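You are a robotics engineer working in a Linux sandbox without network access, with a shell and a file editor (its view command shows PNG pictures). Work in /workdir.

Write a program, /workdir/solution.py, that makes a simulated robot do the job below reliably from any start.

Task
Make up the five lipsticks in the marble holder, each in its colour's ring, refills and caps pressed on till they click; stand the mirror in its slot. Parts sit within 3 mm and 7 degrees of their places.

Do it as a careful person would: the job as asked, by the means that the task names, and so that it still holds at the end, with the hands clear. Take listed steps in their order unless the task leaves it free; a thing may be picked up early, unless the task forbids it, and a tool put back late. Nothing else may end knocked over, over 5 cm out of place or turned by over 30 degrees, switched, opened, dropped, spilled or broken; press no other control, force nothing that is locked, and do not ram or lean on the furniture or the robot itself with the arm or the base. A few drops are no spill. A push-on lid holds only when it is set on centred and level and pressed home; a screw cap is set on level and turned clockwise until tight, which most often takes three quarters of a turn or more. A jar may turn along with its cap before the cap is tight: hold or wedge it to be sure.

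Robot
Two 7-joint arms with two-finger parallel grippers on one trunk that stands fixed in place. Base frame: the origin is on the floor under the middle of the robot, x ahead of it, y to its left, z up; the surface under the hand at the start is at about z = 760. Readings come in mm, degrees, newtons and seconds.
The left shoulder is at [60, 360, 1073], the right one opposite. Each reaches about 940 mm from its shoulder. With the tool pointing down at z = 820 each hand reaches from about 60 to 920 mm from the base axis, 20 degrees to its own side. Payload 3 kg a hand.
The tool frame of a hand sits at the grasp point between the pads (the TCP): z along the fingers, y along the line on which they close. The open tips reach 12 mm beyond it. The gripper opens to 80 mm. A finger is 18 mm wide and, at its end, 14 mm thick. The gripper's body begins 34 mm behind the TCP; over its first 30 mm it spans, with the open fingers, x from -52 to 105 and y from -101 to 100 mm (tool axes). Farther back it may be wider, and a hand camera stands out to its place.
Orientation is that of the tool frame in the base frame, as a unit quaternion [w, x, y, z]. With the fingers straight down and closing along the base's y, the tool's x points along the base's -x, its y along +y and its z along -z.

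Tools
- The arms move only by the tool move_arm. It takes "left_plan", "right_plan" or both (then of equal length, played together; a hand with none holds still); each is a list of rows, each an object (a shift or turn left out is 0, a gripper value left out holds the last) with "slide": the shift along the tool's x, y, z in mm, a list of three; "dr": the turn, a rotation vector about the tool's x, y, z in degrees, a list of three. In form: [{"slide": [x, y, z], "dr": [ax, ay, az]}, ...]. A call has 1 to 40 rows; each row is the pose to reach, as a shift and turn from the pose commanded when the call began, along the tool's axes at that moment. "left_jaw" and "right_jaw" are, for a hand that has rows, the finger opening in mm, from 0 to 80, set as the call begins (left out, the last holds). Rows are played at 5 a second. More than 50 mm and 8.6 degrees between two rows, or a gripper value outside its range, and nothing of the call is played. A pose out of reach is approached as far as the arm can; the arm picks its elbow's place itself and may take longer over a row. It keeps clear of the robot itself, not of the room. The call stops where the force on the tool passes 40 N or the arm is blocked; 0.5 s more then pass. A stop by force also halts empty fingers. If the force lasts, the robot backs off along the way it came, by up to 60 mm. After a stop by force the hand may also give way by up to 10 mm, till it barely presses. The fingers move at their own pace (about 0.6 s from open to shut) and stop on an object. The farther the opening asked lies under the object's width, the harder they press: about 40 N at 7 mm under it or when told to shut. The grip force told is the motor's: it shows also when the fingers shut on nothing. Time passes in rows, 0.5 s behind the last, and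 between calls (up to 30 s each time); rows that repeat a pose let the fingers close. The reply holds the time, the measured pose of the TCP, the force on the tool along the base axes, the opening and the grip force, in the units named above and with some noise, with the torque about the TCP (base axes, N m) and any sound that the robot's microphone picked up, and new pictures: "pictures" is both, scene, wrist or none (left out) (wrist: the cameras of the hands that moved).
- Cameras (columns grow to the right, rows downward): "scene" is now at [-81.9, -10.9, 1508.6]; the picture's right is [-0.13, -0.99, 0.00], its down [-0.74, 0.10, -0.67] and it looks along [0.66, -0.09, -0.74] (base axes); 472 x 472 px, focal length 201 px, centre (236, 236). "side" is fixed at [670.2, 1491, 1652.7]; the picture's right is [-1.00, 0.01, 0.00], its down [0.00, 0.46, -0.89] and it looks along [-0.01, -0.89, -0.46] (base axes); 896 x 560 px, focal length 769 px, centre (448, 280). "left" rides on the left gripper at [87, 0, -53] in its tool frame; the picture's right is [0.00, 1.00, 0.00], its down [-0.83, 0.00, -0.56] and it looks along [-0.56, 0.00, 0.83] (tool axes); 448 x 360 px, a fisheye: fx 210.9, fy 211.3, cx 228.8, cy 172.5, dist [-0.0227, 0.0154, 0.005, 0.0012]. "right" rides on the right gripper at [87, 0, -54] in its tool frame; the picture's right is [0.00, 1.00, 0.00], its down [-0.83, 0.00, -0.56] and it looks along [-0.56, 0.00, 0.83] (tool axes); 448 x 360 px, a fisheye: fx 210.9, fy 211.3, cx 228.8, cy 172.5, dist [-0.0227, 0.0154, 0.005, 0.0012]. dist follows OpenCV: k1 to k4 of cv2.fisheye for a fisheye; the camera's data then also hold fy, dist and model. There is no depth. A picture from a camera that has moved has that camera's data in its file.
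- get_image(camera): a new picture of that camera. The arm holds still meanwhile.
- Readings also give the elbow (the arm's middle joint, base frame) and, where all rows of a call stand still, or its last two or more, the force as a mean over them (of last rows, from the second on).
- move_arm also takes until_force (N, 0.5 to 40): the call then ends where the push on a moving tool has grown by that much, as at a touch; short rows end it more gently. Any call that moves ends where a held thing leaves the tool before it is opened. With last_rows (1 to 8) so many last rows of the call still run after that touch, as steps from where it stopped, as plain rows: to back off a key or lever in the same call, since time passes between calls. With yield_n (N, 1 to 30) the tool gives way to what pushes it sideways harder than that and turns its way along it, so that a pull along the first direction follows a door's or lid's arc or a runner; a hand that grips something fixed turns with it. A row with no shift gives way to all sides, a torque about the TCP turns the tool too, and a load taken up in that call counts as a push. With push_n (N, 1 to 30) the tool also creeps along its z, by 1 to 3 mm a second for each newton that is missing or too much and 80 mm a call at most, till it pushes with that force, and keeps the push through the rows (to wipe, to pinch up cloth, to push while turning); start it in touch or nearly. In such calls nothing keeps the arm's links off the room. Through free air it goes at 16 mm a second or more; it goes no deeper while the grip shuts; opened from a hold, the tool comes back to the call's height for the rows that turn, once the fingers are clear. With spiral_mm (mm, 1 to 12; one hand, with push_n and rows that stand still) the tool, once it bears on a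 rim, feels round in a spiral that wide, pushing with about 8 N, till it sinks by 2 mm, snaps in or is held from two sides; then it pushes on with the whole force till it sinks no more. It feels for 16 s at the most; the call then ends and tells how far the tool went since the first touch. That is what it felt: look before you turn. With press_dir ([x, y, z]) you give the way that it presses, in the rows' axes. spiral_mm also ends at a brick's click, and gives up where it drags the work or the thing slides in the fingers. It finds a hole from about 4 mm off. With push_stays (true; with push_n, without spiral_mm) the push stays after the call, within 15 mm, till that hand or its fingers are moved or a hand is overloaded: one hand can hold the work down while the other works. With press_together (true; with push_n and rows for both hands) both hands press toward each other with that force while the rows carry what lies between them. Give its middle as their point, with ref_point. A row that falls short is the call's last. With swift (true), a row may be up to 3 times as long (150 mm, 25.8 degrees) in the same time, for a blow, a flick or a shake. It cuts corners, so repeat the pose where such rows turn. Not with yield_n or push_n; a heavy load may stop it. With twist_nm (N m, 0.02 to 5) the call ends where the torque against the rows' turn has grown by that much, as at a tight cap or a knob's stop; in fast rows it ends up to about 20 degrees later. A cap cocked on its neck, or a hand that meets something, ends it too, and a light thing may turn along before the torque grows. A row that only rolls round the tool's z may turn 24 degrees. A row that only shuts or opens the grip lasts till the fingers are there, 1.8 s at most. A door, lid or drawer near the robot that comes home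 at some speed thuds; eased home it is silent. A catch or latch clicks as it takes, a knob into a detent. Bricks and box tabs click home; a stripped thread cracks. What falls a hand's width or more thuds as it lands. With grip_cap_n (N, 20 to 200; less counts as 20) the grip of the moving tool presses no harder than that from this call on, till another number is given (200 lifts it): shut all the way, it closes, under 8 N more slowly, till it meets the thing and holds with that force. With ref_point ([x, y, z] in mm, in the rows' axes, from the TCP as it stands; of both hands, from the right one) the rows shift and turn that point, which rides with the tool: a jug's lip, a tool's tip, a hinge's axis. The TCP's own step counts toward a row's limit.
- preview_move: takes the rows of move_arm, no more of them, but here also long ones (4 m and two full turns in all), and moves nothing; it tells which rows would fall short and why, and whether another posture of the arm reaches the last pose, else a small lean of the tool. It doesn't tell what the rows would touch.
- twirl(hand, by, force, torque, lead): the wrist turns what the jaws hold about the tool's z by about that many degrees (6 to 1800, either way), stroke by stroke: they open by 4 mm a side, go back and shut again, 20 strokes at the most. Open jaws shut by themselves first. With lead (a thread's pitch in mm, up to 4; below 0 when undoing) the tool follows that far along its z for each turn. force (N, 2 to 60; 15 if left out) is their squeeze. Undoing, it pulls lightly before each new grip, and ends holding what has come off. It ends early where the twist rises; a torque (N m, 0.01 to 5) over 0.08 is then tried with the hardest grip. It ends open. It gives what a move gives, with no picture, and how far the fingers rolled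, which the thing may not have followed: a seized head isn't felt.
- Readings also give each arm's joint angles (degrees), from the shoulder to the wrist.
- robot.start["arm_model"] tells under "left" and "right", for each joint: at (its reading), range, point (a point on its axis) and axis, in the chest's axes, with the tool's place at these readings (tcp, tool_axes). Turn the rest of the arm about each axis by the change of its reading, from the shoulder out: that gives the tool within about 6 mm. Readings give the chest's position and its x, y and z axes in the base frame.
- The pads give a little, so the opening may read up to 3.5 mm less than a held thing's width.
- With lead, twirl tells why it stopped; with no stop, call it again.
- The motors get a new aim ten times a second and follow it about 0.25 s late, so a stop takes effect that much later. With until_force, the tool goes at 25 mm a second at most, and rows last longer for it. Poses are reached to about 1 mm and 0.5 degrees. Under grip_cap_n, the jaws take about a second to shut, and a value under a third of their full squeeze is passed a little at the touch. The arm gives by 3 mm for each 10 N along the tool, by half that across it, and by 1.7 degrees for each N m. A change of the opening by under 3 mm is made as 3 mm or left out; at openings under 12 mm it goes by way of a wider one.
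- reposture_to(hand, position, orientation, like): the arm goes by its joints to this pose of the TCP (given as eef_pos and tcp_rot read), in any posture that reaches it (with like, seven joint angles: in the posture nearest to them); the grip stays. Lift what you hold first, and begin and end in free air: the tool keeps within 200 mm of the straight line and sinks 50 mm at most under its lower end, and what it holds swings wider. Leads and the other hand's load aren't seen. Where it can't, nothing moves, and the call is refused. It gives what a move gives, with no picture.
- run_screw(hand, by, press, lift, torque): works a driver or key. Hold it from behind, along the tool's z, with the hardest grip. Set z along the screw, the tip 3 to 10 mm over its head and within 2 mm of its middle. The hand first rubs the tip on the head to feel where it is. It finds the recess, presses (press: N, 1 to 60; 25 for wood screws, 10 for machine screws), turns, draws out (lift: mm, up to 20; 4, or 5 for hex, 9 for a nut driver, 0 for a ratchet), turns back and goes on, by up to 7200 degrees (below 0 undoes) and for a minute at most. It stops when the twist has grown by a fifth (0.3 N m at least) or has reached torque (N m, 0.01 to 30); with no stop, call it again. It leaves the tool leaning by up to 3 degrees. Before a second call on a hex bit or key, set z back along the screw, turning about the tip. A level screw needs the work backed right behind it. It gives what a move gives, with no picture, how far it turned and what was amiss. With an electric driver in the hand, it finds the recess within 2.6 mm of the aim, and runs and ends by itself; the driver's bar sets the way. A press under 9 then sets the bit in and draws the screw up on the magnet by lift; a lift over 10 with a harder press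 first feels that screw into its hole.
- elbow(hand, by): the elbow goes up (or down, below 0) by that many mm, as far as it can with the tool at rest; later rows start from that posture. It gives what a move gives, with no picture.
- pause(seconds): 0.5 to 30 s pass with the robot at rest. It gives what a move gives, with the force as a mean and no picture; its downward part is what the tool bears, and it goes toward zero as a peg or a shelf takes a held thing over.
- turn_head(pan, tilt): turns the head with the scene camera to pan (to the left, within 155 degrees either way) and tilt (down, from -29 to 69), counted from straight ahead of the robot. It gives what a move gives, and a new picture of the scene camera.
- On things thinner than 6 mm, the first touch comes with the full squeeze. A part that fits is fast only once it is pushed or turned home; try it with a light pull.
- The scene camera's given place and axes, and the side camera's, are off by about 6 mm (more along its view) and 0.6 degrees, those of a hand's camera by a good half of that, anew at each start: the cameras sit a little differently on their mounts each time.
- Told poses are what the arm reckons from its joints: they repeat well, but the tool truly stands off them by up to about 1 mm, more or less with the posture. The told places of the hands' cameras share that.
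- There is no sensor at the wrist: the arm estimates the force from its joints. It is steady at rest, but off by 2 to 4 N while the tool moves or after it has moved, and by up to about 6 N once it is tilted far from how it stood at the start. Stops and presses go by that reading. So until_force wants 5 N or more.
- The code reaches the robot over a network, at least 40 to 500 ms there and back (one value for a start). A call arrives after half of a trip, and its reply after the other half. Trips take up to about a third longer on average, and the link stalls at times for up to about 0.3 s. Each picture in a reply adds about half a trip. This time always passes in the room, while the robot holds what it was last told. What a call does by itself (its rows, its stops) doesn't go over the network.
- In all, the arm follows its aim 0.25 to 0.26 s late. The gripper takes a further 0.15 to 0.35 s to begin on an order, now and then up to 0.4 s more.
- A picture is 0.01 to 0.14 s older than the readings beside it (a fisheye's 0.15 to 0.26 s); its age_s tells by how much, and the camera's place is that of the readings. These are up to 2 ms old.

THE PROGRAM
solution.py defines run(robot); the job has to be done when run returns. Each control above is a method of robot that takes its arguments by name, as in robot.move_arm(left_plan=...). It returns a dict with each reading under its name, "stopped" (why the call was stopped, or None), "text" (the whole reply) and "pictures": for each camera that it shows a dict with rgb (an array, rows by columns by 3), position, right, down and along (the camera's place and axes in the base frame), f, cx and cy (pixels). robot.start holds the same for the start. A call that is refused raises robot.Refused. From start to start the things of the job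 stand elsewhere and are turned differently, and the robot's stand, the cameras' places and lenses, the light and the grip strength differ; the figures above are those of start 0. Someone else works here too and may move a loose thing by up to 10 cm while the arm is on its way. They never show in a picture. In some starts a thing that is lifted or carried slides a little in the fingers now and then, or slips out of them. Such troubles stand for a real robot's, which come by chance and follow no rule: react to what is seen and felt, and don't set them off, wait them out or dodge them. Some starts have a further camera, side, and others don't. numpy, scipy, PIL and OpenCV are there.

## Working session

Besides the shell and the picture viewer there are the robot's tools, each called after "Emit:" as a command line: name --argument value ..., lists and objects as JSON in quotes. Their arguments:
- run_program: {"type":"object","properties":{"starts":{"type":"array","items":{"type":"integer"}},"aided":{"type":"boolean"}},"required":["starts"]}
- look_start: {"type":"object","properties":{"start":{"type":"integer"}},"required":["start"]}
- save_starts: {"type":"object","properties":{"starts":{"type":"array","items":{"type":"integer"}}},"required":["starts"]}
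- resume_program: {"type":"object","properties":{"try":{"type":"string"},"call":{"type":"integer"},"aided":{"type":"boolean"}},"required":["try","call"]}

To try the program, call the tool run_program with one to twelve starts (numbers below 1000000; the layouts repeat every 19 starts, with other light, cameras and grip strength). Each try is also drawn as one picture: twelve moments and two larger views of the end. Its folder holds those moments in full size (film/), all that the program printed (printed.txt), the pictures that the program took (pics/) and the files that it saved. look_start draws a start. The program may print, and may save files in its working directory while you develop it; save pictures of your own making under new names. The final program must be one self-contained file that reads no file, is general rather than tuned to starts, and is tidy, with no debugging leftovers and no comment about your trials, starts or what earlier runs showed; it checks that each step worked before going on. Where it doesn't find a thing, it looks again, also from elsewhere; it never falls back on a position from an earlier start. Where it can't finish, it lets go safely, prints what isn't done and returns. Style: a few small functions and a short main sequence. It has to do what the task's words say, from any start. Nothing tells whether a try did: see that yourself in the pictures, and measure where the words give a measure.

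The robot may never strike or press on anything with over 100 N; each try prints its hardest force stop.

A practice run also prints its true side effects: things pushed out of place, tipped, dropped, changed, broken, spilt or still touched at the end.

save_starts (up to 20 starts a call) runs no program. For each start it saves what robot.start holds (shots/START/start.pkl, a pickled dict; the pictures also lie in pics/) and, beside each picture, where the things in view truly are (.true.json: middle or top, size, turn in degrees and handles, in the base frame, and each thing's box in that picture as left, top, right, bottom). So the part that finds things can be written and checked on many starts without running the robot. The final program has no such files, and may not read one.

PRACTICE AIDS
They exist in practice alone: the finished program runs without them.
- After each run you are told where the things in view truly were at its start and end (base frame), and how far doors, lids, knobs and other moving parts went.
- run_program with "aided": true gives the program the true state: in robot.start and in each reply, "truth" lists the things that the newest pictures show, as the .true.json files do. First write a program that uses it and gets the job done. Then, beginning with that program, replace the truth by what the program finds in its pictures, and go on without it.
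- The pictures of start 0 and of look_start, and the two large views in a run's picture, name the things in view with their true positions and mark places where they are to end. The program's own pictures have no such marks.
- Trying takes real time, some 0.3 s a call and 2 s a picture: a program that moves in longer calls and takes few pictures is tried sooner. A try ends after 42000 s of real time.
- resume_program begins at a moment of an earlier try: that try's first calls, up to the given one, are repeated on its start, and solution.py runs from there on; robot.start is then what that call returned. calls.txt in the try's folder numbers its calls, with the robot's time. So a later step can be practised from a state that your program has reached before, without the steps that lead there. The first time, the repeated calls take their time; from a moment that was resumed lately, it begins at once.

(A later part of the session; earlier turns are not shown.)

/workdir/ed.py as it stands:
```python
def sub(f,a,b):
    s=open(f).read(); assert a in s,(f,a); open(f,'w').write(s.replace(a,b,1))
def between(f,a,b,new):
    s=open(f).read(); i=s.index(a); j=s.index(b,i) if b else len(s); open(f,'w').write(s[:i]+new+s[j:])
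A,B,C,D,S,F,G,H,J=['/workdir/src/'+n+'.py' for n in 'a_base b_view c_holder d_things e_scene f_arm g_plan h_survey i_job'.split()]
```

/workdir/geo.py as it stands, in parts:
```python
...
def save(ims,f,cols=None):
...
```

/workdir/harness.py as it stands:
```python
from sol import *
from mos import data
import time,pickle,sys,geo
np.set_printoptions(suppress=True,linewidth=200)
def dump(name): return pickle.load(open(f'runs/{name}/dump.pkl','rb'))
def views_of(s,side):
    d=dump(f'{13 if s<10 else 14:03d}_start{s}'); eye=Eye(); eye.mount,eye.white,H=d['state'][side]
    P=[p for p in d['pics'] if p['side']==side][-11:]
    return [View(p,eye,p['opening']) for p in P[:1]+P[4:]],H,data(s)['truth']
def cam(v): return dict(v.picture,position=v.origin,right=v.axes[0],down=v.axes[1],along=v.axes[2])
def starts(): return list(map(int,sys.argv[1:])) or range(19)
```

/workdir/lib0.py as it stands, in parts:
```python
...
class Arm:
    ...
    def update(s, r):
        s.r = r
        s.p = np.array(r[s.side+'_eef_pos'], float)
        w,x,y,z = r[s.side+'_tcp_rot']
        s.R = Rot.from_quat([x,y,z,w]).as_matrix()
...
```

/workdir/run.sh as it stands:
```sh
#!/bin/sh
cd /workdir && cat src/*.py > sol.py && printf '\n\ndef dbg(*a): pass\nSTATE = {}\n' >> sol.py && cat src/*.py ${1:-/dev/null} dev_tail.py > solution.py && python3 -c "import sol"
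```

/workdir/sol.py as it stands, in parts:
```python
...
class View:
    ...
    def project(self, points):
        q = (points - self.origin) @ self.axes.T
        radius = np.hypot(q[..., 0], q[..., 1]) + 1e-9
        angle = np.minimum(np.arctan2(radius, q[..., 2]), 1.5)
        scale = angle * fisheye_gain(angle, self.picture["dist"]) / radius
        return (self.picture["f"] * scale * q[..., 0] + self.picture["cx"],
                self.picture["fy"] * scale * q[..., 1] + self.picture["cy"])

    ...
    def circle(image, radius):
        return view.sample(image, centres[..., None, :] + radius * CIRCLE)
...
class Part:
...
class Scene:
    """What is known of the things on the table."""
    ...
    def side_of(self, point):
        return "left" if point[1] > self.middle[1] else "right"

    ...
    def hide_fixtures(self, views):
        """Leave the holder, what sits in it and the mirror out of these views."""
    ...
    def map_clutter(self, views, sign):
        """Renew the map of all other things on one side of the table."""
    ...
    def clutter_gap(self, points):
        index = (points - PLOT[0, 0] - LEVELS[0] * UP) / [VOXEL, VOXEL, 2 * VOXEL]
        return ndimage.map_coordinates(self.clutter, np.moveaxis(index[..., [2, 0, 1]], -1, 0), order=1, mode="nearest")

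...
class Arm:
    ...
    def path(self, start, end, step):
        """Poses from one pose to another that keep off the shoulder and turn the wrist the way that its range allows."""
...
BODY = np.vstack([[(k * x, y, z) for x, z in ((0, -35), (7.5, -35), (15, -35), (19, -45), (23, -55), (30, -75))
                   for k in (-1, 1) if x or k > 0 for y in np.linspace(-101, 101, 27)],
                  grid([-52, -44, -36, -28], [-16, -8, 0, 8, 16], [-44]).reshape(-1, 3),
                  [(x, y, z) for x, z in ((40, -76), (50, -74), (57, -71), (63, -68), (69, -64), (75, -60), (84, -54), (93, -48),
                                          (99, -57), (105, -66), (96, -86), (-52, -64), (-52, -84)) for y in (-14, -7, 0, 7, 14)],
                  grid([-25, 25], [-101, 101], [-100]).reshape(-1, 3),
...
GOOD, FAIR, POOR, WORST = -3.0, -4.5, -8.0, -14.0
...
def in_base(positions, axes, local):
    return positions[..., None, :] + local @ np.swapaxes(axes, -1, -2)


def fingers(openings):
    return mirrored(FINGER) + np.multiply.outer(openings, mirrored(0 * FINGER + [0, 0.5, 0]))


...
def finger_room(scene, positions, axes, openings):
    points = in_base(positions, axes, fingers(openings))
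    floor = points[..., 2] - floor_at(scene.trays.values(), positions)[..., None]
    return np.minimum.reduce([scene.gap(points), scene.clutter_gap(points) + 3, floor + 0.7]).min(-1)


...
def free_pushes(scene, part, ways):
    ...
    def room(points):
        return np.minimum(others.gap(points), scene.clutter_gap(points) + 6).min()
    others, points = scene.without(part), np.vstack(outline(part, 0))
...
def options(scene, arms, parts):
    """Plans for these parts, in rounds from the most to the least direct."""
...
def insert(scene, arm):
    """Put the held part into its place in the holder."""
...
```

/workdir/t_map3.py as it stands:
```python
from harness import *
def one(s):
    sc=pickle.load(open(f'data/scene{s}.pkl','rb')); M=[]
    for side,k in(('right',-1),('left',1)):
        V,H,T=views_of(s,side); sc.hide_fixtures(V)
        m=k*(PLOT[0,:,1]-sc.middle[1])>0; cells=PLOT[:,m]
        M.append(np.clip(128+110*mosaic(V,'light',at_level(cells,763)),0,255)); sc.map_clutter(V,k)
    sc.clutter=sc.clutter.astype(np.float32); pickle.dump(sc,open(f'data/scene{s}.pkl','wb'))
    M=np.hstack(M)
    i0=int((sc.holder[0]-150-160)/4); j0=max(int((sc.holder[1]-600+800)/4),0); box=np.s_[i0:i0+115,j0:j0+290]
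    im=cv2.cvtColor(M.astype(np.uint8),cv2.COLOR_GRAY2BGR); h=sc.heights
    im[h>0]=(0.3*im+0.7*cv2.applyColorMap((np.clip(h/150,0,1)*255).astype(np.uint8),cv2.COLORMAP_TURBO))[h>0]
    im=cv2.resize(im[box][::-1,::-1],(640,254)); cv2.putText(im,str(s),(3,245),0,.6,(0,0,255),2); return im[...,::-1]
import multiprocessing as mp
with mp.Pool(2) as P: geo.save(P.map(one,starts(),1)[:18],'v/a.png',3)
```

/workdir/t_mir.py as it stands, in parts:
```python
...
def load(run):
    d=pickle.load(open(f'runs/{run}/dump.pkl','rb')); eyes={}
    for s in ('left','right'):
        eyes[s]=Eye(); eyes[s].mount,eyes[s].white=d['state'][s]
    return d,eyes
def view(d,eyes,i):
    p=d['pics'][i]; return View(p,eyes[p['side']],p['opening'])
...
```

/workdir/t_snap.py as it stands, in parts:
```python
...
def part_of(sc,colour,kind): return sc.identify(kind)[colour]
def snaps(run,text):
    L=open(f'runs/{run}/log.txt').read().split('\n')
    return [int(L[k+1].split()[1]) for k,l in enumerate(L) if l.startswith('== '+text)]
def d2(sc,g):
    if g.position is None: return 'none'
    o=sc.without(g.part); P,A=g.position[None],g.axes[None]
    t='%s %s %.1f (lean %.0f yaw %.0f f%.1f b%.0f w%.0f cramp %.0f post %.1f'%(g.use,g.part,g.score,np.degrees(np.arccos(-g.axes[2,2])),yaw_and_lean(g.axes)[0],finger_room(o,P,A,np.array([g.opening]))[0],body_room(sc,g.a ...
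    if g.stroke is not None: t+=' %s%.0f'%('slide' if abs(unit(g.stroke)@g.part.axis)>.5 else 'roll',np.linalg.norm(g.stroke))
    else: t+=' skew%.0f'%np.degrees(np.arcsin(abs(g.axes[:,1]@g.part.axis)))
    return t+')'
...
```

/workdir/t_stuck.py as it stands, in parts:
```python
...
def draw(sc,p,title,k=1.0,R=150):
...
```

```bash
cd /workdir && export OMP_NUM_THREADS=1 OPENBLAS_NUM_THREADS=1 && cat > t_resnap.py <<'E'
from t_snap import *
import re
import t_mir
_D={}
def resnap(run,i):
    if run not in _D: _D.clear(); _D[run]=t_mir.load(run)
    d,eyes=_D[run]; s=d['state']['scenes'][i]; sc=Scene(); vars(sc).update(s); sc.parts=[Part(**p) for p in s['parts']]
    pics=[]; last={}
    for l in open(f'runs/{run}/log.txt'):
        m=re.search(r'pic(\d+)',l)
        if m: pics.append(int(m.group(1)))
        if l.startswith('tray '): last[d['pics'][pics[-1]]['side']]=pics[-8:]
        if l.startswith(f'snapshot {i}\n'): break
    sc.heights=s['heights'].astype(float)
    for side,k in (('right',-1),('left',1)):
        V=[t_mir.view(d,eyes,j) for j in last[side]]; sc.hide_fixtures(V); sc.map_clutter(V,k)
    return sc
def overlay(im,sc,p,g,k,R=150):
    pts=np.vstack([in_base(g.position,g.axes,BODY[BODY[:,2]>-80]),in_base(g.position,g.axes,fingers(g.opening))])
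    for q in pts: cv2.circle(im,(int((R-(q[1]-p.centre[1]))*k),int((R-(q[0]-p.centre[0]))*k)),1,(0,0,255),-1)
    if g.stroke is not None:
        e=p.centre+g.stroke; cv2.arrowedLine(im,(int(R*k),int(R*k)),(int((R-(e[1]-p.centre[1]))*k),int((R-(e[0]-p.centre[0]))*k)),(255,0,0),2)
    return im
if __name__=='__main__':
    ims=[]
    for run,i,c,k in [('023_start52',3,'purple','case'),('023_start52',7,'purple','case'),('023_start50',snaps('023_start50','orange cap')[0],'orange','cap'),('023_start50',snaps('023_start50','purple cap')[0],'purple','cap')]:
        sc=resnap(run,i); p=part_of(sc,c,k); a=ARMS[sc.side_of(p.centre)]; best=None
        for plans in options(sc,ARMS,[p]):
            for g in plans:
                print(run,i,d2(sc,g))
                if best is None or g.score>best.score: best=g
            if best.score>FAIR: break
        ims.append(overlay(draw(sc,p,f'{run} {p}',1.6),sc,p,best,1.6))
    geo.save(ims,'v/a.png',2)
E
time python3 t_resnap.py
```

```text
023_start52 3 in purple case -2.1 (lean 21 yaw -4 f11.2 b10 w28 cramp -229 post -0.7 skew0)
023_start52 7 in purple case -1.3 (lean 12 yaw 81 f8.2 b10 w33 cramp -272 post -0.2 skew0)
023_start50 16 passed orange cap -3.9 (lean 14 yaw -110 f1.5 b10 w24 cramp -248 post -0.3 skew0)
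023_start50 21 passed purple cap -31.5 (lean 2 yaw 94 f3.0 b-13 w29 cramp -255 post -0.0 skew0)
023_start50 21 moved purple cap -8.3 (lean 17 yaw -44 f4.0 b-0 w58 cramp -201 post -0.5 skew42)
023_start50 21 pushed purple cap -5.0 (lean 8 yaw -81 f2.7 b1 w80 cramp -197 post -0.4 roll44)
real	0m54.195s
user	0m53.299s
sys	0m0.535s
```

View /workdir/v/a.png

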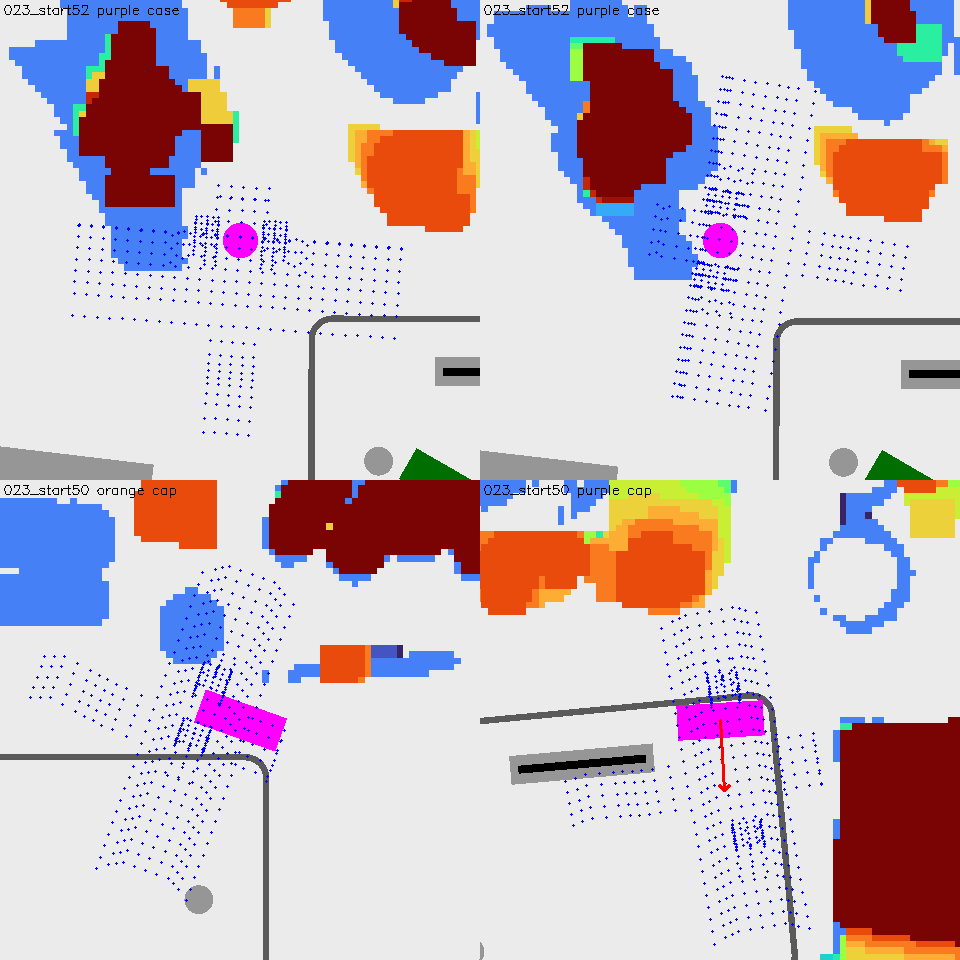

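```bash
cd /workdir && export OMP_NUM_THREADS=1 OPENBLAS_NUM_THREADS=1 && sed -n 128,215p runs/023_start52/log.txt | cut -c1-200 | grep -v "^    \|^   *option" | tail -62; cat t_pics.py
```

```text
  #89  t219.9 r 11 [564.3, -142.5, 814.4] F [-0.8, -0.2, -1.0] w 32.5 0.0 q [-30  41  52 123 -52  41 -61] {'until_force': 7}
  #90  t222.3 r 9 [564.8, -142.2, 792.3] F [-1.0, -1.2, 0.0] w 32.5 0.1 q [-28  44  49 122 -54  40 -60] {'until_force': 7}
  #91  t224.2 r 5 [564.8, -142.3, 792.2] F [-0.6, -1.1, -0.4] w 0.0 29.5 q [-28  44  49 122 -55  40 -59] {'right_jaw': 0.0}
  #92  t226.2 r 5 [564.8, -142.3, 792.2] F [-0.6, -1.0, -0.5] w 31.8 0.1 q [-28  44  49 122 -55  40 -59] {'right_jaw': 32.38229311530676}
  #93  t227.3 r 3 [564.9, -142.6, 813.6] F [-1.0, -1.1, -1.2] w 31.8 0.1 q [-30  41  51 123 -52  41 -61] 
  #94  t229.1 r 6 [564.1, -143.1, 920.7] F [-0.7, -0.8, -1.3] w 31.8 0.1 q [-42  31  67 125 -39  50 -69] 
TROUBLE the fingers missed the purple case
  #95  t229.8 l 1 [461.5, 397.3, 1079.3] F [-0.7, 0.8, 0.0] w 80.1 0.0 q [ -26  -27   19  144   10   63 -103] 
  #96  t230.6 r 1 [564.0, -142.8, 920.4] F [-0.9, -0.6, -1.3] w 31.8 0.0 q [-42  31  67 125 -39  50 -69] 
  #97  t232.8 r 8 [463.4, -301.2, 1079.3] F [-1.2, 0.2, -1.6] w 31.8 0.1 q [-112   42  128  141  -34   72  -54] 
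  #98 reposture_to t237.8 r 0 [461.7, -300.0, 1120.3] F [-0.5, -1.3, -0.2] w 31.8 0.1 q [  9 -27   0 139   0  68 -81] {'hand': 'right', 'position': [np.float64(462.0), np.float64(-300.0), np.float64(1
  #99  t241.0 l 13 [450.0, 66.2, 920.3] F [0.1, -1.5, 1.0] w 80.1 0.1 q [-32  10  68 139 -15  39  41] pic38 {'left_jaw': 80.0}
holder [480.69  63.08  83.35] [-0.29 -0.19  0.02] 0.93
  #100  t243.9 l 11 [462.0, 396.1, 1079.6] F [-0.2, -0.5, 1.0] w 80.1 0.0 q [ -25  -27   18  144    9   62 -103] 
  #101  t247.5 r 15 [448.9, 68.0, 921.1] F [-0.7, -0.3, -1.8] w 80.1 0.1 q [ 22  18  26 121 -11  43  62] pic39 {'right_jaw': 80.0}
holder [480.48  61.22  83.22] [-0.21 -1.87 -0.13] 0.93
  #102  t250.7 r 13 [462.8, -300.7, 1080.3] F [-0.9, 1.1, -2.1] w 80.1 0.0 q [  7 -25   1 143   0  62 -82] 
  #103  t251.4 l 1 [461.9, 396.2, 1079.5] F [-1.7, 1.0, 1.8] w 80.1 0.1 q [ -25  -27   18  144    9   62 -103] {'left_jaw': 80.0}
  #104  t254.8 l 14 [532.8, 197.9, 992.6] F [-2.3, 1.2, 0.0] w 80.1 0.3 q [  -6   -2   25  134    2   49 -162] pic40 
  #105  t257.0 l 8 [532.4, 379.6, 1052.3] F [-0.8, 0.5, -0.7] w 80.1 0.1 q [ -14  -12   11  134    3   57 -184] pic41 
  #106  t260.0 l 12 [493.0, 318.5, 1012.0] F [2.3, 0.7, 0.4] w 80.1 0.1 q [ -20  -17   26  144    9   51 -101] pic42 
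  #107  t263.4 l 14 [541.9, 298.1, 992.6] F [-2.7, -0.4, 1.5] w 80.1 0.1 q [-32  -6  39 136   5  48  -6] pic43 
  #108  t265.6 l 8 [541.9, 478.1, 1081.8] F [-1.2, -0.9, -0.7] w 80.1 0.1 q [-42 -10  27 127   5  62 -28] pic44 
  #109  t267.6 l 7 [433.0, 378.1, 1052.1] F [0.8, 0.5, -1.1] w 80.1 0.0 q [-33 -34  28 151  18  61 -27] pic45 
  #110  t269.8 l 8 [433.5, 198.2, 991.9] F [0.5, -0.5, -0.7] w 80.1 0.0 q [-24 -26  48 150  25  51  -5] pic46 
  #111  t271.8 l 7 [473.7, 48.7, 1002.5] F [0.1, -1.2, 0.2] w 80.1 0.0 q [-37  -1  74 130   2  51  27] pic47 
  #112  t272.8 l 2 [474.2, 49.3, 1039.8] F [0.0, 0.4, -0.5] w 80.1 0.0 q [-37 -10  72 127  12  57  19] 
  #113  t275.6 l 11 [462.4, 396.2, 1080.6] F [-1.2, -2.3, -0.3] w 80.1 0.0 q [ -23  -27   17  143    9   63 -103] 
tray [524.17 346.85  -1.49] 0.73
mirror [360.9  127.6   90.99] 0.12
  #114  t288.3 r 1 [463.4, -300.5, 1081.1] F [-0.8, 0.6, -1.6] w 80.1 0.2 q [  7 -25   1 143   0  62 -82] {'right_jaw': 80.0}
  #115  t291.3 r 12 [525.0, -64.0, 992.2] F [-0.2, -0.6, -1.0] w 80.1 0.1 q [  24    6    9  124    0   51 -135] pic48 
  #116  t293.5 r 8 [524.9, -245.5, 1052.4] F [-0.1, -0.7, -1.1] w 80.1 0.0 q [  15  -11   -1  134    0   57 -154] pic49 
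  #117  t296.7 r 13 [485.4, -184.0, 1011.7] F [-0.9, -0.8, -1.3] w 80.1 0.1 q [ 12 -11  11 140   2  51 -67] pic50 
  #118  t300.1 r 14 [536.0, -165.6, 992.6] F [-0.8, 0.0, -0.4] w 80.1 0.1 q [  7   0  15 131   0  49  24] pic51 
  #119  t302.3 r 8 [535.1, -345.1, 1081.5] F [-0.2, 0.2, -1.3] w 80.1 0.1 q [ -1 -13   3 131   1  61   3] pic52 
  #120  t304.3 r 7 [425.3, -244.8, 1052.4] F [-0.9, -1.0, 0.0] w 80.1 0.1 q [  4 -29  13 150   8  58  13] pic53 
  #121  t306.5 r 8 [425.6, -63.7, 992.0] F [-1.0, -1.1, -1.2] w 80.1 0.1 q [  9  -8  30 139   5  48  37] pic54 
  #122  t308.5 r 7 [464.7, 84.2, 1001.9] F [-0.7, -1.2, -1.0] w 80.1 0.1 q [ 17  15  33 112 -10  56  57] pic55 
  #123  t309.4 r 2 [464.1, 83.9, 1039.6] F [-1.2, 0.9, -0.9] w 80.1 0.1 q [ 16  12  34 110  -8  60  55] 
  #124  t312.4 r 12 [463.6, -299.8, 1078.6] F [-0.6, -0.2, -0.8] w 80.1 0.0 q [  5 -25   3 143   2  61 -84] 
tray [ 511.69 -281.03   -0.18] 0.59
mirror [ 566.86 -281.39   89.78] 0.43
== purple case in right -0.74 None
snapshot 3
  #125  t329.4 r 15 [649.5, -116.0, 979.6] F [-1.1, -0.7, -1.4] w 80.1 0.1 q [ 11  21  13 104  -6  55  39] pic56 {'right_jaw': 80.0}
  #126  t332.3 r 11 [649.0, -114.8, 980.2] F [-0.7, -0.7, -0.8] w 80.1 0.2 q [  1  22  24 104 -11  56 -38] 
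  #127  t333.8 r 5 [648.9, -113.1, 876.8] F [-1.2, -0.4, -0.9] w 80.1 0.1 q [  4  32  21 107 -16  45 -35] pic57 {'right_jaw': 80.0}
sight purple case [ 649.68 -113.94  780.5 ] [0. 0. 1.] moved [0.79 0.78 0.  ] q 0.64 0.19 0.62 0.34
grasp [246.94   0.72  32.15   0.05  -0.     5.42] -0.72 [ 649.7  -113.89  792.15] 66.94 [-0.28 -0.66] 32.85
  #128 preview_move tNone  every row is in reach
  #129  t336.4 r 3 [649.7, -113.6, 863.4] F [-0.6, -0.1, -1.4] w 32.5 0.0 q [  4  33  20 106 -16  44 -34] {'right_jaw': 32.84943986676295}
  #130  t339.0 r 10 [649.8, -114.2, 815.5] F [0.0, -1.1, 1.0] w 32.5 0.1 q [  4  38  20 106 -20  40 -32] {'until_force': 7}
  #131  t340.2 r 10 [650.7, -113.9, 815.3] F [-0.9, -2.8, 1.4] w 32.5 0.0 q [  4  39  20 106 -20  40 -32] {'until_force': 7} stopped in row 3 (right hand): touch's line, as far along as the tool got
  #132  t341.3 r 10 [650.7, -114.0, 815.5] F [0.1, -0.8, -0.2] w 32.5 0.0 q [  4  39  20 105 -20  40 -32] {'until_force': 7} stopped in row 3 (right hand): touch's line, as far along as the tool got
  #133  t342.3 r 2 [649.6, -114.1, 823.7] F [-1.1, -0.9, -1.2] w 32.5 0.1 q [  4  38  20 106 -19  41 -32] 
  #134  t343.8 r 5 [649.8, -114.5, 919.1] F [-0.9, -0.6, -1.8] w 32.5 0.0 q [  1  28  23 106 -14  50 -35] 
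TROUBLE the fingers met something
  #135  t344.6 l 1 [462.4, 396.2, 1080.6] F [-0.3, -0.9, -2.3] w 80.1 0.1 q [ -23  -27   17  143    8   63 -102] 
  #136  t345.3 r 1 [649.6, -114.0, 920.7] F [-1.7, -0.8, -1.9] w 32.5 0.1 q [  1  28  23 106 -14  50 -35] 
  #137  t347.7 r 9 [460.9, -299.1, 1079.5] F [-0.8, 0.5, -1.0] w 32.5 0.0 q [ -9 -26  16 143   8  62 -88] 
  #138  t350.9 l 13 [450.6, 64.5, 919.8] F [-0.7, -0.9, 0.5] w 80.1 0.0 q [-30  10  66 138 -15  38  41] pic58 {'left_jaw': 80.0}
import sys,pickle,numpy as np,cv2
d=pickle.load(open(f'runs/{sys.argv[1]}/dump.pkl','rb'))
ims=[]
for i in map(int,sys.argv[2:]):
    im=np.ascontiguousarray(d['pics'][i]['rgb'][:,:,::-1]); cv2.putText(im,str(i),(5,20),0,.7,(0,255,255),2); ims.append(im)
while len(ims)%3: ims.append(0*ims[0])
cv2.imwrite('v/a.png',np.vstack([np.hstack(ims[i:i+3]) for i in range(0,len(ims),3)]))
```

```bash
cd /workdir && export OMP_NUM_THREADS=1 OPENBLAS_NUM_THREADS=1 && python3 t_pics.py 023_start52 48 49 50 51 52 54 55 56 57
```

```text
(no output)
```

View /workdir/v/a.png

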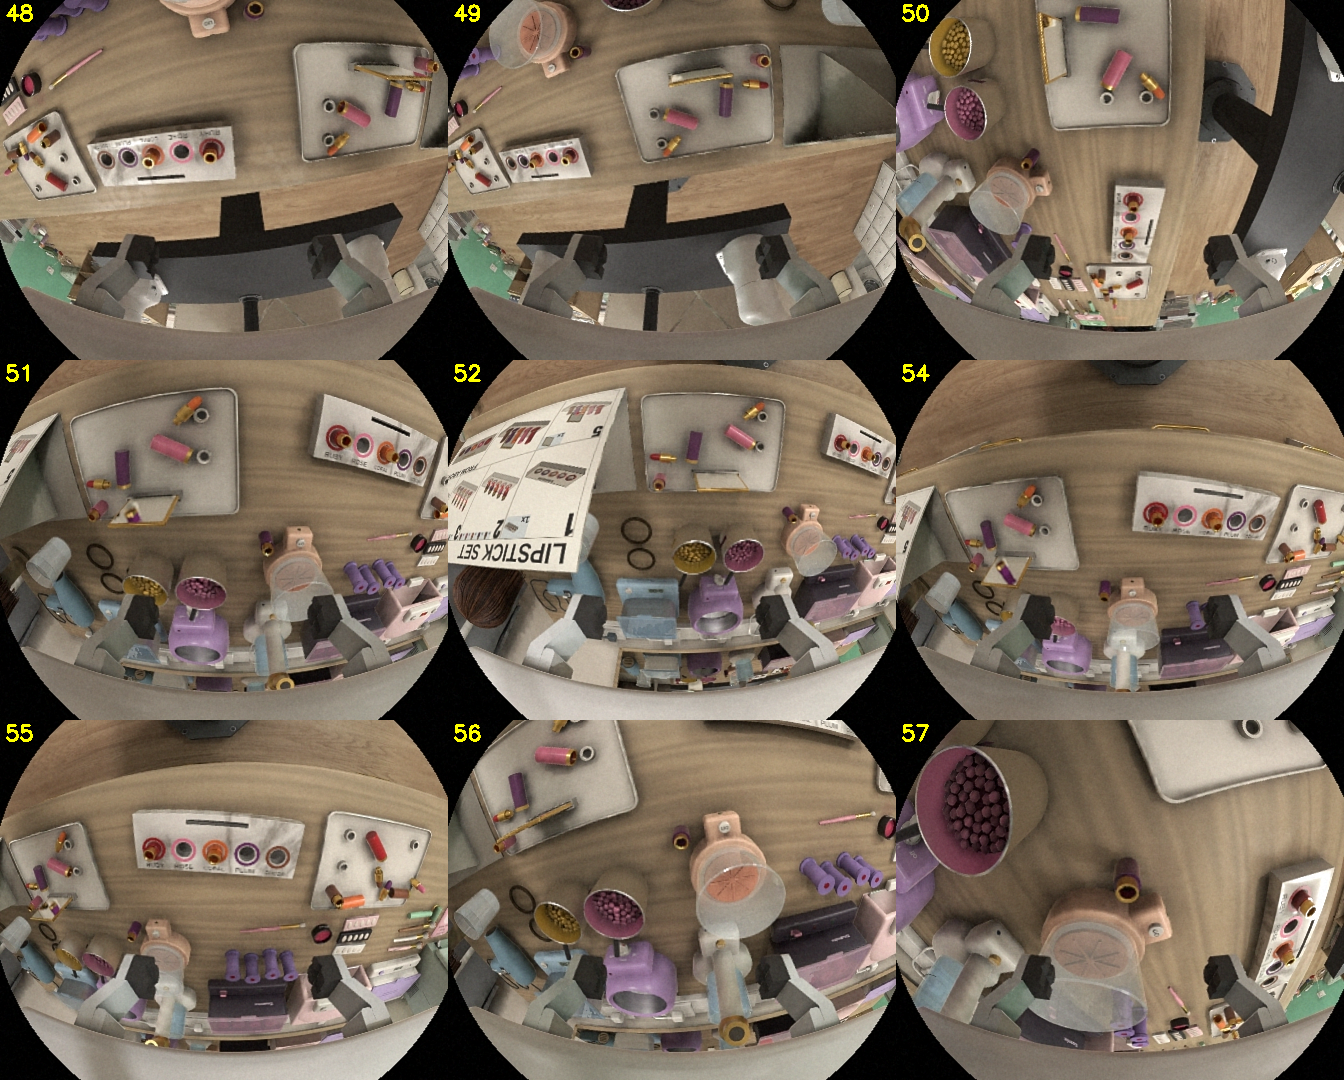

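```bash
cd /workdir && export OMP_NUM_THREADS=1 OPENBLAS_NUM_THREADS=1 && cat t_plan.py && cat > /tmp/e1.py <<'E'
import sys; sys.path.insert(0,'/workdir')
from ed import *
sub(G,"scene.clutter_gap(points) + 3, floor + 0.7]","scene.clutter_gap(points), floor + 0.7]")
sub(G,"scene.clutter_gap(points) + 6).min()","scene.clutter_gap(points) + 2).min()")
E
python3 /tmp/e1.py && ./run.sh && cp data/stuck.pkl data/stuck_old.pkl && time python3 t_map3.py 2>&1 | tail -3
```

```text
from harness import *
class R: start=pickle.load(open('shots/0/start.pkl','rb'))
ARMS={s:Arm(R,s) for s in('left','right')}
def load(s):
    sc=pickle.load(open(f'data/scene{s}.pkl','rb')); sc.tried=[]
    sc.clutter=gaps_around(TABLE+np.where(sc.heights>150,285,sc.heights))
    return sc
def desc(sc,g):
    p=g.part
    if g.position is None: return 'none'
    return '%.1f(l%.0f f%.1f b%.0f w%.0f)'%(g.score,np.degrees(np.arccos(-g.axes[2,2])),finger_room(sc,g.position[None],g.axes[None],np.array([g.opening]),p)[0],body_room(sc,g.arm,g.position[None],g.axes[None])[0],g.opening)
def one(s):
    t=time.time(); sc=load(s); row=[]
    for kind in PROFILES:
        n=0
        while sc.due(kind):
            g=choose(sc,ARMS,kind); p=g.part; n+=1
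            if g.score<-3.6 or g.use=='pushed':
                row.append(f"{p.colour[:3]}-{kind}{'^' if p.axis[2]>.9 else ''} {g.use} {desc(sc,g)}"+(' %s%.0f'%('slide' if abs(unit(g.stroke)@p.axis)>.5 else 'roll',np.linalg.norm(g.stroke)) if g.stroke is not None else ''))
            if g.use=='pushed' and g.score>POOR-2 and n<12: p.centre=p.centre+g.stroke-g.row[4]*unit(g.stroke); continue
            sc.parts.remove(p); sc.placed.append((kind,p.colour))
    print(s,'%.0fs'%(time.time()-t),*row,sep='; ',flush=True)
if __name__=='__main__':
  import multiprocessing as mp
  with mp.Pool(2) as P: P.map(one,starts(),1)
real	0m36.525s
user	1m5.655s
sys	0m1.479s
```

```bash
cd /workdir && n=$(grep -n "^== mirror" runs/023_start39/log.txt | head -1 | cut -d: -f1); tail -n +$n runs/023_start39/log.txt | cut -c1-170 | grep -v "^    " | sed 's/ q \[[^]]*\]//' | head -32; for r in 023_start39 023_start40 023_start41 023_start46 023_start50 023_start52 023_start70; do echo $r; n=$(grep -n "^== mirror" runs/$r/log.txt | head -1 | cut -d: -f1); tail -n +$n runs/$r/log.txt | grep -o "pic[0-9]*\|^hang.*\|^mirror.*\|^TROUBLE.*" | tr '\n' ' ' | cut -c1-600; echo; done
```

```text
== mirror
snapshot 28
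  #810  t2041.5 r 11 [548.4, -269.9, 920.2] F [-0.7, -0.4, 1.7] w 79.9 0.0 pic195 {'right_jaw': 80.0}
  #811  t2044.5 r 12 [548.3, -269.7, 919.8] F [0.2, 0.8, 1.9] w 79.9 0.1 pic196 {'right_jaw': 80.0}
mirror [ 548.1  -269.99   89.6 ] [-0.15  0.08 -0.79] 0.62
  #812  t2046.1 r 2 [547.9, -270.1, 909.1] F [-0.3, -0.2, 2.5] w 19.7 0.0 {'right_jaw': 20.0}
  #813  t2048.9 r 11 [548.4, -270.5, 858.4] F [0.7, -0.5, 1.5] w 19.7 0.1 {'until_force': 7}
  #814  t2051.3 r 9 [548.4, -269.5, 837.6] F [-0.8, 0.8, 2.7] w 19.7 0.1 {'until_force': 7}
  #815  t2053.3 r 5 [548.4, -269.6, 837.7] F [-0.6, 0.8, 2.2] w 4.9 28.5 {'right_jaw': 0.0}
  #816  t2055.3 r 7 [548.5, -269.3, 862.9] F [-0.6, 1.1, 1.5] w 4.9 28.3 
  #817  t2056.5 r 3 [547.8, -269.0, 949.6] F [-0.3, 0.6, 1.1] w 4.9 27.9 
  #818  t2059.7 r 13 [562.7, 22.3, 950.8] F [-0.7, 0.2, 0.4] w 4.9 28.2 pic197 
  #819  t2063.0 r 13 [562.0, 22.7, 949.3] F [0.0, 0.5, 0.9] w 4.9 27.9 pic198 
holder [531.68  23.76 268.45] [ 0.66  0.39 -0.38] 0.91
  #820  t2065.3 r 8 [568.1, 23.0, 886.2] F [0.3, 0.8, 1.5] w 4.9 27.4 
  #821  t2069.4 r 19 [569.2, 23.1, 858.7] F [-0.1, -0.2, 0.2] w 4.9 28.1 {'until_force': 7} stopped in row 18 (right hand): touch's line, 
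  #822  t2070.7 r 5 [569.1, 22.6, 858.8] F [-0.9, -0.3, 1.0] w 4.9 28.2 {'until_force': 7} stopped in row 3 (right hand): touch's line, as
hang [ 6.93 -0.34 18.8 ]
  #823  t2071.8 r 2 [569.3, 22.6, 865.1] F [0.2, 0.3, 1.1] w 4.9 28.2 
  #824  t2072.8 r 2 [561.6, 22.4, 878.5] F [0.3, 0.9, 0.6] w 4.9 27.8 
  #825  t2073.6 r 1 [562.8, 21.5, 871.2] F [-0.4, 0.7, 0.1] w 4.9 28.2 
  #826  t2074.3 r 1 [561.2, 21.6, 865.4] F [0.4, 0.5, 0.6] w 4.9 27.9 
  #827  t2076.7 r 24 [561.6, 22.6, 857.6] F [0.1, -0.3, 1.2] w 4.9 27.9 {'until_force': 7} stopped in row 9 (right hand): touch's line, as
tap [-0.72  0.56 16.8 ] [ 0.1 -0.3  1.2] 4.9 [1.08 0.   0.  ]
  #828  t2077.7 r 2 [561.2, 22.2, 863.7] F [-0.2, -0.3, 1.5] w 4.9 27.7 
  #829  t2078.5 r 1 [561.2, 22.2, 863.7] F [-0.1, -0.3, 1.3] w 4.9 27.8 
  #830  t2080.7 r 23 [562.3, 22.7, 857.2] F [0.2, 0.3, 2.1] w 4.9 28.2 {'until_force': 7} stopped in row 8 (right hand): touch's line, as 
tap [-0.84 -0.14 16.4 ] [0.2 0.3 2.1] 4.9 [1.08 0.   0.  ]
  #831  t2081.7 r 2 [561.6, 22.0, 863.3] F [0.4, 0.1, 0.3] w 4.9 27.9 
  #832  t2082.5 r 1 [561.7, 20.4, 863.0] F [0.3, 0.9, 0.5] w 4.9 27.7 
  #833  t2084.7 r 23 [562.0, 20.5, 857.3] F [-0.9, -0.1, 2.5] w 4.9 27.6 {'until_force': 7} stopped in row 8 (right hand): touch's line, a
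tap [ 1.36  0.1  16.5 ] [-0.9 -0.1  2.5] 4.9 [1.08 0.   0.  ]
023_start39
pic195 pic196 mirror [ 548.1  -269.99   89.6 ] [-0.15  0.08 -0.79] 0.62 pic197 pic198 hang [ 6.93 -0.34 18.8 ] TROUBLE it doesn't go in hang [-5.9  -0.11 16.9 ] pic199 pic200 pic201 pic202 pic203 pic204 pic205 pic206 pic207 pic208 mirror [691.42 568.08  96.09] 0.05 pic209 pic210 pic211 pic212 pic213 pic214 pic215 pic216 mirror [ 549.08 -269.67   91.56] 0.35 pic217 pic218 mirror [ 548.36 -269.     90.35] [-0.72  0.67 -1.21] 0.54 pic219 pic220 hang [ 6.91 -0.28 18.3 ] pic221 pic222 pic223 pic224 mirror [561.79  24.56 269.02] [0.25 1.51 0.03] 0.48 

023_start40
pic129 pic130 mirror [ 560.5  -343.08   90.23] [ -7.46 -12.     0.23] 0.43 pic131 pic132 hang [-1.46 -6.33 18.7 ] TROUBLE it doesn't go in hang [-5.9   0.78 13.5 ] pic133 pic134 pic135 pic136 pic137 pic138 pic139 pic140 pic141 pic142 mirror [367.12  91.37  91.13] 0.09 pic143 pic144 pic145 pic146 pic147 pic148 pic149 pic150 mirror [ 560.73 -356.16   89.06] 0.39 pic151 pic152 mirror [ 560.99 -354.64   89.97] [0.25 1.52 0.91] 0.58 pic153 pic154 hang [-1.63 -6.19 18.2 ] pic155 pic156 pic157 pic158 mirror [499.13  15.77 163.39] [ 0.63 -0.89 -0.43] 0.53 

023_start41
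pic195 pic196 mirror [ 568.56 -429.79   90.37] [0.4  0.64 0.85] 0.41 pic197 pic198 hang [-5.72 -2.05 18.4 ] pic199 pic200 pic201 pic202 mirror [ 452.89 -147.47  110.14] [-0.54 -0.48 -0.68] 0.53 

023_start46
pic159 pic160 mirror [ 539.28 -424.89   88.44] [ 0.08  0.47 -1.29] 0.55 pic161 pic162 hang [-6.14 -1.39 18.6 ] pic163 pic164 pic165 pic166 mirror [456.62 -93.47  97.42] [-0.04 -0.2  -0.38] 0.55 

023_start50
pic193 pic194 mirror [ 624.88 -316.74   94.94] [ 0.43  0.13 -0.06] 0.63 pic195 pic196 hang [ 6.23  2.57 17.4 ] pic197 pic198 pic199 pic200 mirror [544.71 -18.83 301.26] [ 0.2  -0.29 -0.15] 0.51 

023_start52
pic284 pic285 mirror [ 567.52 -280.58   90.27] [0.6  0.77 0.56] 0.64 pic286 pic287 hang [-6.68  1.22 18.4 ] pic288 pic289 pic290 pic291 mirror [450.67  64.08  83.44] [ 0.35 -0.69  0.32] 0.55 

023_start70
pic199 pic200 mirror [ 503.82 -302.09   84.88] [0.72 0.8  0.07] 0.6 pic201 pic202 hang [ 1.59  6.62 18.4 ] pic203 pic204 pic205 pic206 mirror [455.61  96.   349.36] [ 1.3  -0.05  0.67] 0.46 
```

```bash
cd /workdir && export OMP_NUM_THREADS=1 OPENBLAS_NUM_THREADS=1 && (time python3 t_plan.py > /tmp/plan.txt 2>&1 &) ; cat > t_hm2.py <<'E'
from t_mir import *
def pose_of(p):
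    w,x,y,z=p['rot']; return np.array(p['tcp'],float),Rotation.from_quat([x,y,z,w]).as_matrix()
L=[('023_start39',197),('023_start39',198),('023_start39',220),('023_start40',132),('023_start40',154),('023_start41',198),('023_start46',162),('023_start50',196),('023_start52',287),('023_start70',202)]
if __name__=='__main__':
    ims=[]; keep=[]
    for run,i in L:
        d,eyes=load(run); v=view(d,eyes,i); P,A=pose_of(d['pics'][i]); keep.append((run,d['pics'][i],v.eye.mount,v.eye.white))
        pts=np.array([(40,k*2.5,z) for k in(-1,1) for z in (-13,72)]+[(-40,k*2.5,-13) for k in(-1,1)],float)
        x,y=v.project(P+pts@A.T); Z=3
        im=cv2.resize(np.ascontiguousarray(v.picture['rgb'][:,:,::-1]),None,fx=Z,fy=Z,interpolation=cv2.INTER_CUBIC)
        for a,b in zip(x,y): cv2.circle(im,(int((a+.5)*Z),int((b+.5)*Z)),2,(255,255,0),-1)
        im=im[90*Z:340*Z,(228-26)*Z:(228+26)*Z].copy(); cv2.putText(im,run[-2:]+':%d'%i,(2,14),0,.5,(0,255,255),1); ims.append(im)
    cv2.imwrite('v/a.png',np.hstack(ims)); pickle.dump(keep,open('data/heldmirror.pkl','wb'))
E
python3 t_hm2.py
```

```text
(no output)
```

View /workdir/v/a.png

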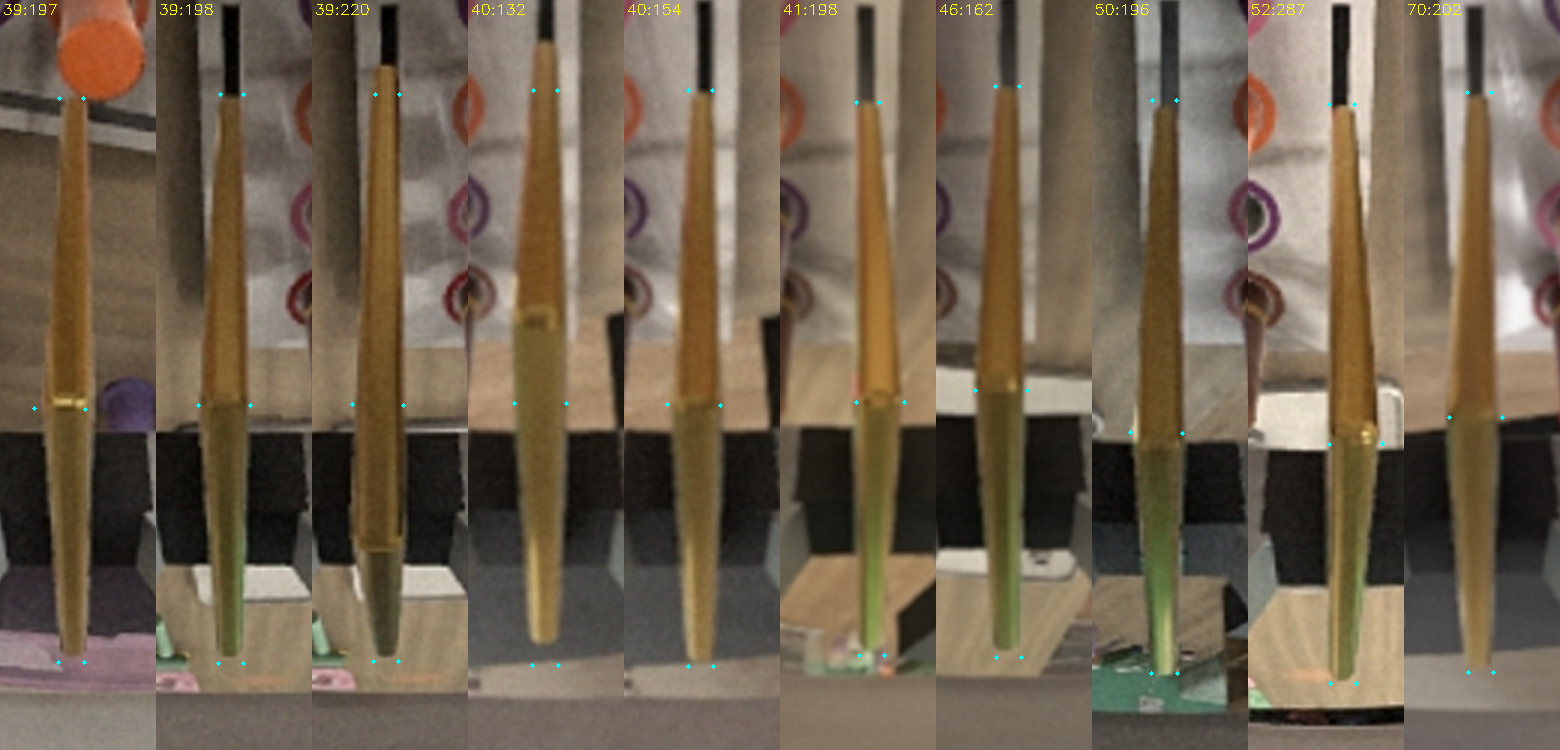

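```bash
cd /workdir && n=$(grep -n "^== mirror" runs/023_start39/log.txt | head -1 | cut -d: -f1); tail -n +$n runs/023_start39/log.txt | grep "^tap\|^hang\|TROUBLE" | cut -c1-62 | head -40; for r in 023_start40 023_start41 023_start46 023_start50 023_start52 023_start70 022_start35 022_start36 022_start38 022_start42 022_start43 022_start49; do echo $r; n=$(grep -n "^== mirror" runs/$r/log.txt | tail -1 | cut -d: -f1); tail -n +$n runs/$r/log.txt | grep "^tap\|^hang" | cut -c1-75 | head -6; done
```

```text
hang [ 6.93 -0.34 18.8 ]
tap [-0.72  0.56 16.8 ] [ 0.1 -0.3  1.2] 4.9 [1.08 0.   0.  ]
tap [-0.84 -0.14 16.4 ] [0.2 0.3 2.1] 4.9 [1.08 0.   0.  ]
tap [ 1.36  0.1  16.5 ] [-0.9 -0.1  2.5] 4.9 [1.08 0.   0.  ]
tap [-0.16 -0.76 16.2 ] [0.2 1.3 1.3] 4.9 [1.08 0.   0.  ]
tap [-0.13  0.34 15.4 ] [0.3 0.4 0.7] 4.9 [1.08 0.   0.  ]
tap [-0.36 -0.75 15.5 ] [0.6 1.5 1.6] 4.9 [1.08 0.   0.  ]
tap [-1.12  0.87 15.3 ] [0.9 1.  2.4] 4.9 [1.08 0.   0.  ]
tap [ 0.75 -0.48 14.9 ] [0.  0.4 1.8] 4.9 [1.08 0.   0.  ]
tap [ 0.88  0.71 14.8 ] [-0.8  1.2  1.8] 4.9 [1.08 0.   0.  ]
tap [-2.03  0.19 14.2 ] [0.6 0.5 1.9] 4.9 [1.08 0.   0.  ]
tap [ 1.96 -0.11 14.9 ] [0.  0.3 0.7] 4.9 [1.08 0.   0.  ]
tap [-1.26 -0.93 14.4 ] [-0.5  1.8  2. ] 4.9 [1.08 0.   0.  ]
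tap [-1.82  0.69 14.1 ] [-0.2  1.3  2.1] 4.9 [1.08 0.   0.  ]
tap [ 1.54 -0.9  14.3 ] [-0.2  1.3  2.2] 4.9 [1.08 0.   0.  ]
tap [ 1.88  0.79 13.9 ] [-1.2  0.5  1.8] 4.9 [1.08 0.   0.  ]
tap [-2.73  0.51 13.3 ] [0.1 0.9 1.2] 4.9 [1.08 0.   0.  ]
tap [ 0.21 -1.97 13.5 ] [-1.   0.6  2.4] 4.9 [1.08 0.   0.  ]
tap [-0.11  1.14 13.6 ] [0.4 0.7 1.2] 4.9 [1.08 0.   0.  ]
tap [ 2.57  0.37 13.7 ] [-0.2  0.9  1.5] 4.9 [1.08 0.   0.  ]
tap [-0.57 -1.05 13.2 ] [-0.7 -0.4  2.6] 4.9 [1.08 0.   0.  ]
tap [-1.32  0.67 13.2 ] [-0.1  0.6  2. ] 4.9 [1.08 0.   0.  ]
tap [ 1.14 -0.89 13.4 ] [-0.6  0.3  0.9] 4.9 [1.08 0.   0.  ]
tap [ 0.79  0.92 12.7 ] [0.6 0.5 1.5] 4.9 [1.08 0.   0.  ]
tap [-2.34 -0.1  12.5 ] [0.  1.1 2.3] 4.9 [1.08 0.   0.  ]
TROUBLE it doesn't go in
hang [-5.9  -0.11 16.9 ]
tap [-0.98 -0.2   8.3 ] [1.2 1.4 2. ] 4.9 [1.08 0.   0.  ]
hang [ 6.91 -0.28 18.3 ]
tap [-1.1   0.09  4.3 ] [-0.8  0.   0. ] 4.9 [1.08 0.   0.  ]
023_start40
hang [-1.63 -6.19 18.2 ]
tap [ 1.12 -0.33 -0.  ] [2.1 0.3 1.5] 5.1 [0. 0. 0.]
023_start41
hang [-5.72 -2.05 18.4 ]
tap [-0.26  0.24 -0.1 ] [-1.5 -2.   3. ] 5.1 [0. 0. 0.]
023_start46
hang [-6.14 -1.39 18.6 ]
tap [ 0.07 -0.08 -0.1 ] [ 1.5  0.1 -0.8] 5.0 [0.54 0.   0.  ]
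023_start50
hang [ 6.23  2.57 17.4 ]
tap [ 0.19 -0.62 -0.1 ] [0.9 0.8 0.6] 5.0 [0. 0. 0.]
023_start52
hang [-6.68  1.22 18.4 ]
tap [-0.54  0.08 -0.1 ] [-0.7 -0.6  0.1] 4.9 [-1.08  0.    0.  ]
023_start70
hang [ 1.59  6.62 18.4 ]
tap [ 0.12 -0.76 -0.1 ] [ 0.5 -1.1 -1.7] 5.1 [0.54 0.   0.  ]
022_start35
hang [ 6.69  1.52 18.2 ]
tap [-0.29 -0.76  0.2 ] [-2.4 -0.6  0.6] 4.9
022_start36
hang [-5.51  3.31 17.6 ]
tap [-0.21 -0.33 -0.2 ] [-0.8 -1.6  1.2] 5.0
022_start38
hang [-2.91 -5.25 17.9 ]
tap [ 0.05 -0.09  0.2 ] [ 0.3 -1.9  1.2] 5.0
022_start42
hang [-6.34  0.89 17.9 ]
tap [-0.57  0.29  0.2 ] [-1.4  0.1  0.8] 4.9
022_start43
hang [-1.55  6.12 17.9 ]
tap [-0.1  -0.22  0.2 ] [-0.5  1.4 -2.1] 5.0
022_start49
hang [-6.6  -0.06 18.3 ]
tap [ 0.05 -0.4   0.1 ] [-3.5 -1.   1.2] 5.0
```

```bash
cd /workdir && python3 - <<'E'
import glob,re,numpy as np
T=[];F=[]
for f in sorted(glob.glob('runs/0[12]*_start*/log.txt')):
    tray=None
    for l in open(f):
        if l.startswith('tray '): tray=[float(x) for x in re.findall(r'-?\d+\.?\d*',l)]
        if l.startswith('mirror ') and l.count('[')==1 and tray:
            v=[float(x) for x in re.findall(r'-?\d+\.?\d*',l)]
            on=abs(v[0]-tray[0])<90 and abs(v[1]-tray[1])<124 and v[1]<0
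            (T if on else F).append((v[3],f[5:16],v[:3]))
print(len(T),sorted(T)[:12]); print(len(F),sorted(F)[-12:])
E
cat /tmp/plan.txt; tail -n 25 runs/023_start39/*.txt | grep -i -A3 "mirror" | head -20; ls runs/023_start39
```

```text
161 [(0.22, '023_start46', [529.05, -413.92, 89.94]), (0.29, '020_start27', [528.38, -424.81, 88.28]), (0.29, '020_start27', [528.88, -424.46, 88.75]), (0.29, '023_start46', [538.55, -425.94, 89.03]), (0.3, '020_start27', [528.52, -424.52, 88.9]), (0.3, '023_start41', [568.22, -430.29, 89.64]), (0.31, '020_start27', [528.6, -424.31, 88.61]), (0.32, '019_start18', [518.32, -431.15, 89.49]), (0.32, '020_start27', [528.79, -424.62, 88.84]), (0.33, '019_start18', [518.21, -431.15, 89.01]), (0.33, '020_start27', [528.57, -424.31, 88.62]), (0.33, '020_start27', [528.92, -423.58, 88.78])]
167 [(0.16, '023_start52', [364.03, 126.11, 89.48]), (0.17, '019_start9/', [561.84, 465.12, 89.36]), (0.17, '020_start31', [405.87, 490.62, 88.52]), (0.17, '020_start33', [449.7, 100.04, 79.5]), (0.17, '022_start51', [316.97, 111.95, 90.84]), (0.17, '023_start52', [363.41, 572.49, 89.43]), (0.18, '020_start33', [362.34, 572.81, 89.04]), (0.18, '020_start33', [448.04, 91.91, 79.39]), (0.19, '020_start31', [406.15, 493.82, 89.36]), (0.24, '020_start33', [441.85, 61.16, 82.86]), (0.26, '020_start30', [607.23, -42.05, 89.09]), (0.26, '020_start33', [441.89, 59.19, 82.45])]
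mirror [561.79  24.56 269.02] [0.25 1.51 0.03] 0.48
  #969  t2338.2 l 1 [513.8, 352.3, 1080.3] F [0.7, -0.3, -0.3] w 80.1 0.1 q [  8 -17  -7 135  -2  61 -88] 
  #970  t2338.9 r 1 [561.1, 22.8, 920.2] F [0.1, 1.7, 1.4] w 79.9 0.1 q [ 40  24  -2 108   1  47 -52] 
  #971  t2341.8 r 11 [513.2, -307.8, 1078.5] F [0.8, -0.3, 0.6] w 79.9 0.1 q [ 22 -17 -15 135  -4  61 -80] 
--
The five lipsticks are made up and the mirror stands in its slot.
calls.txt
dump.pkl
film
film.png
log.txt
pics
printed.txt
solution.py
```

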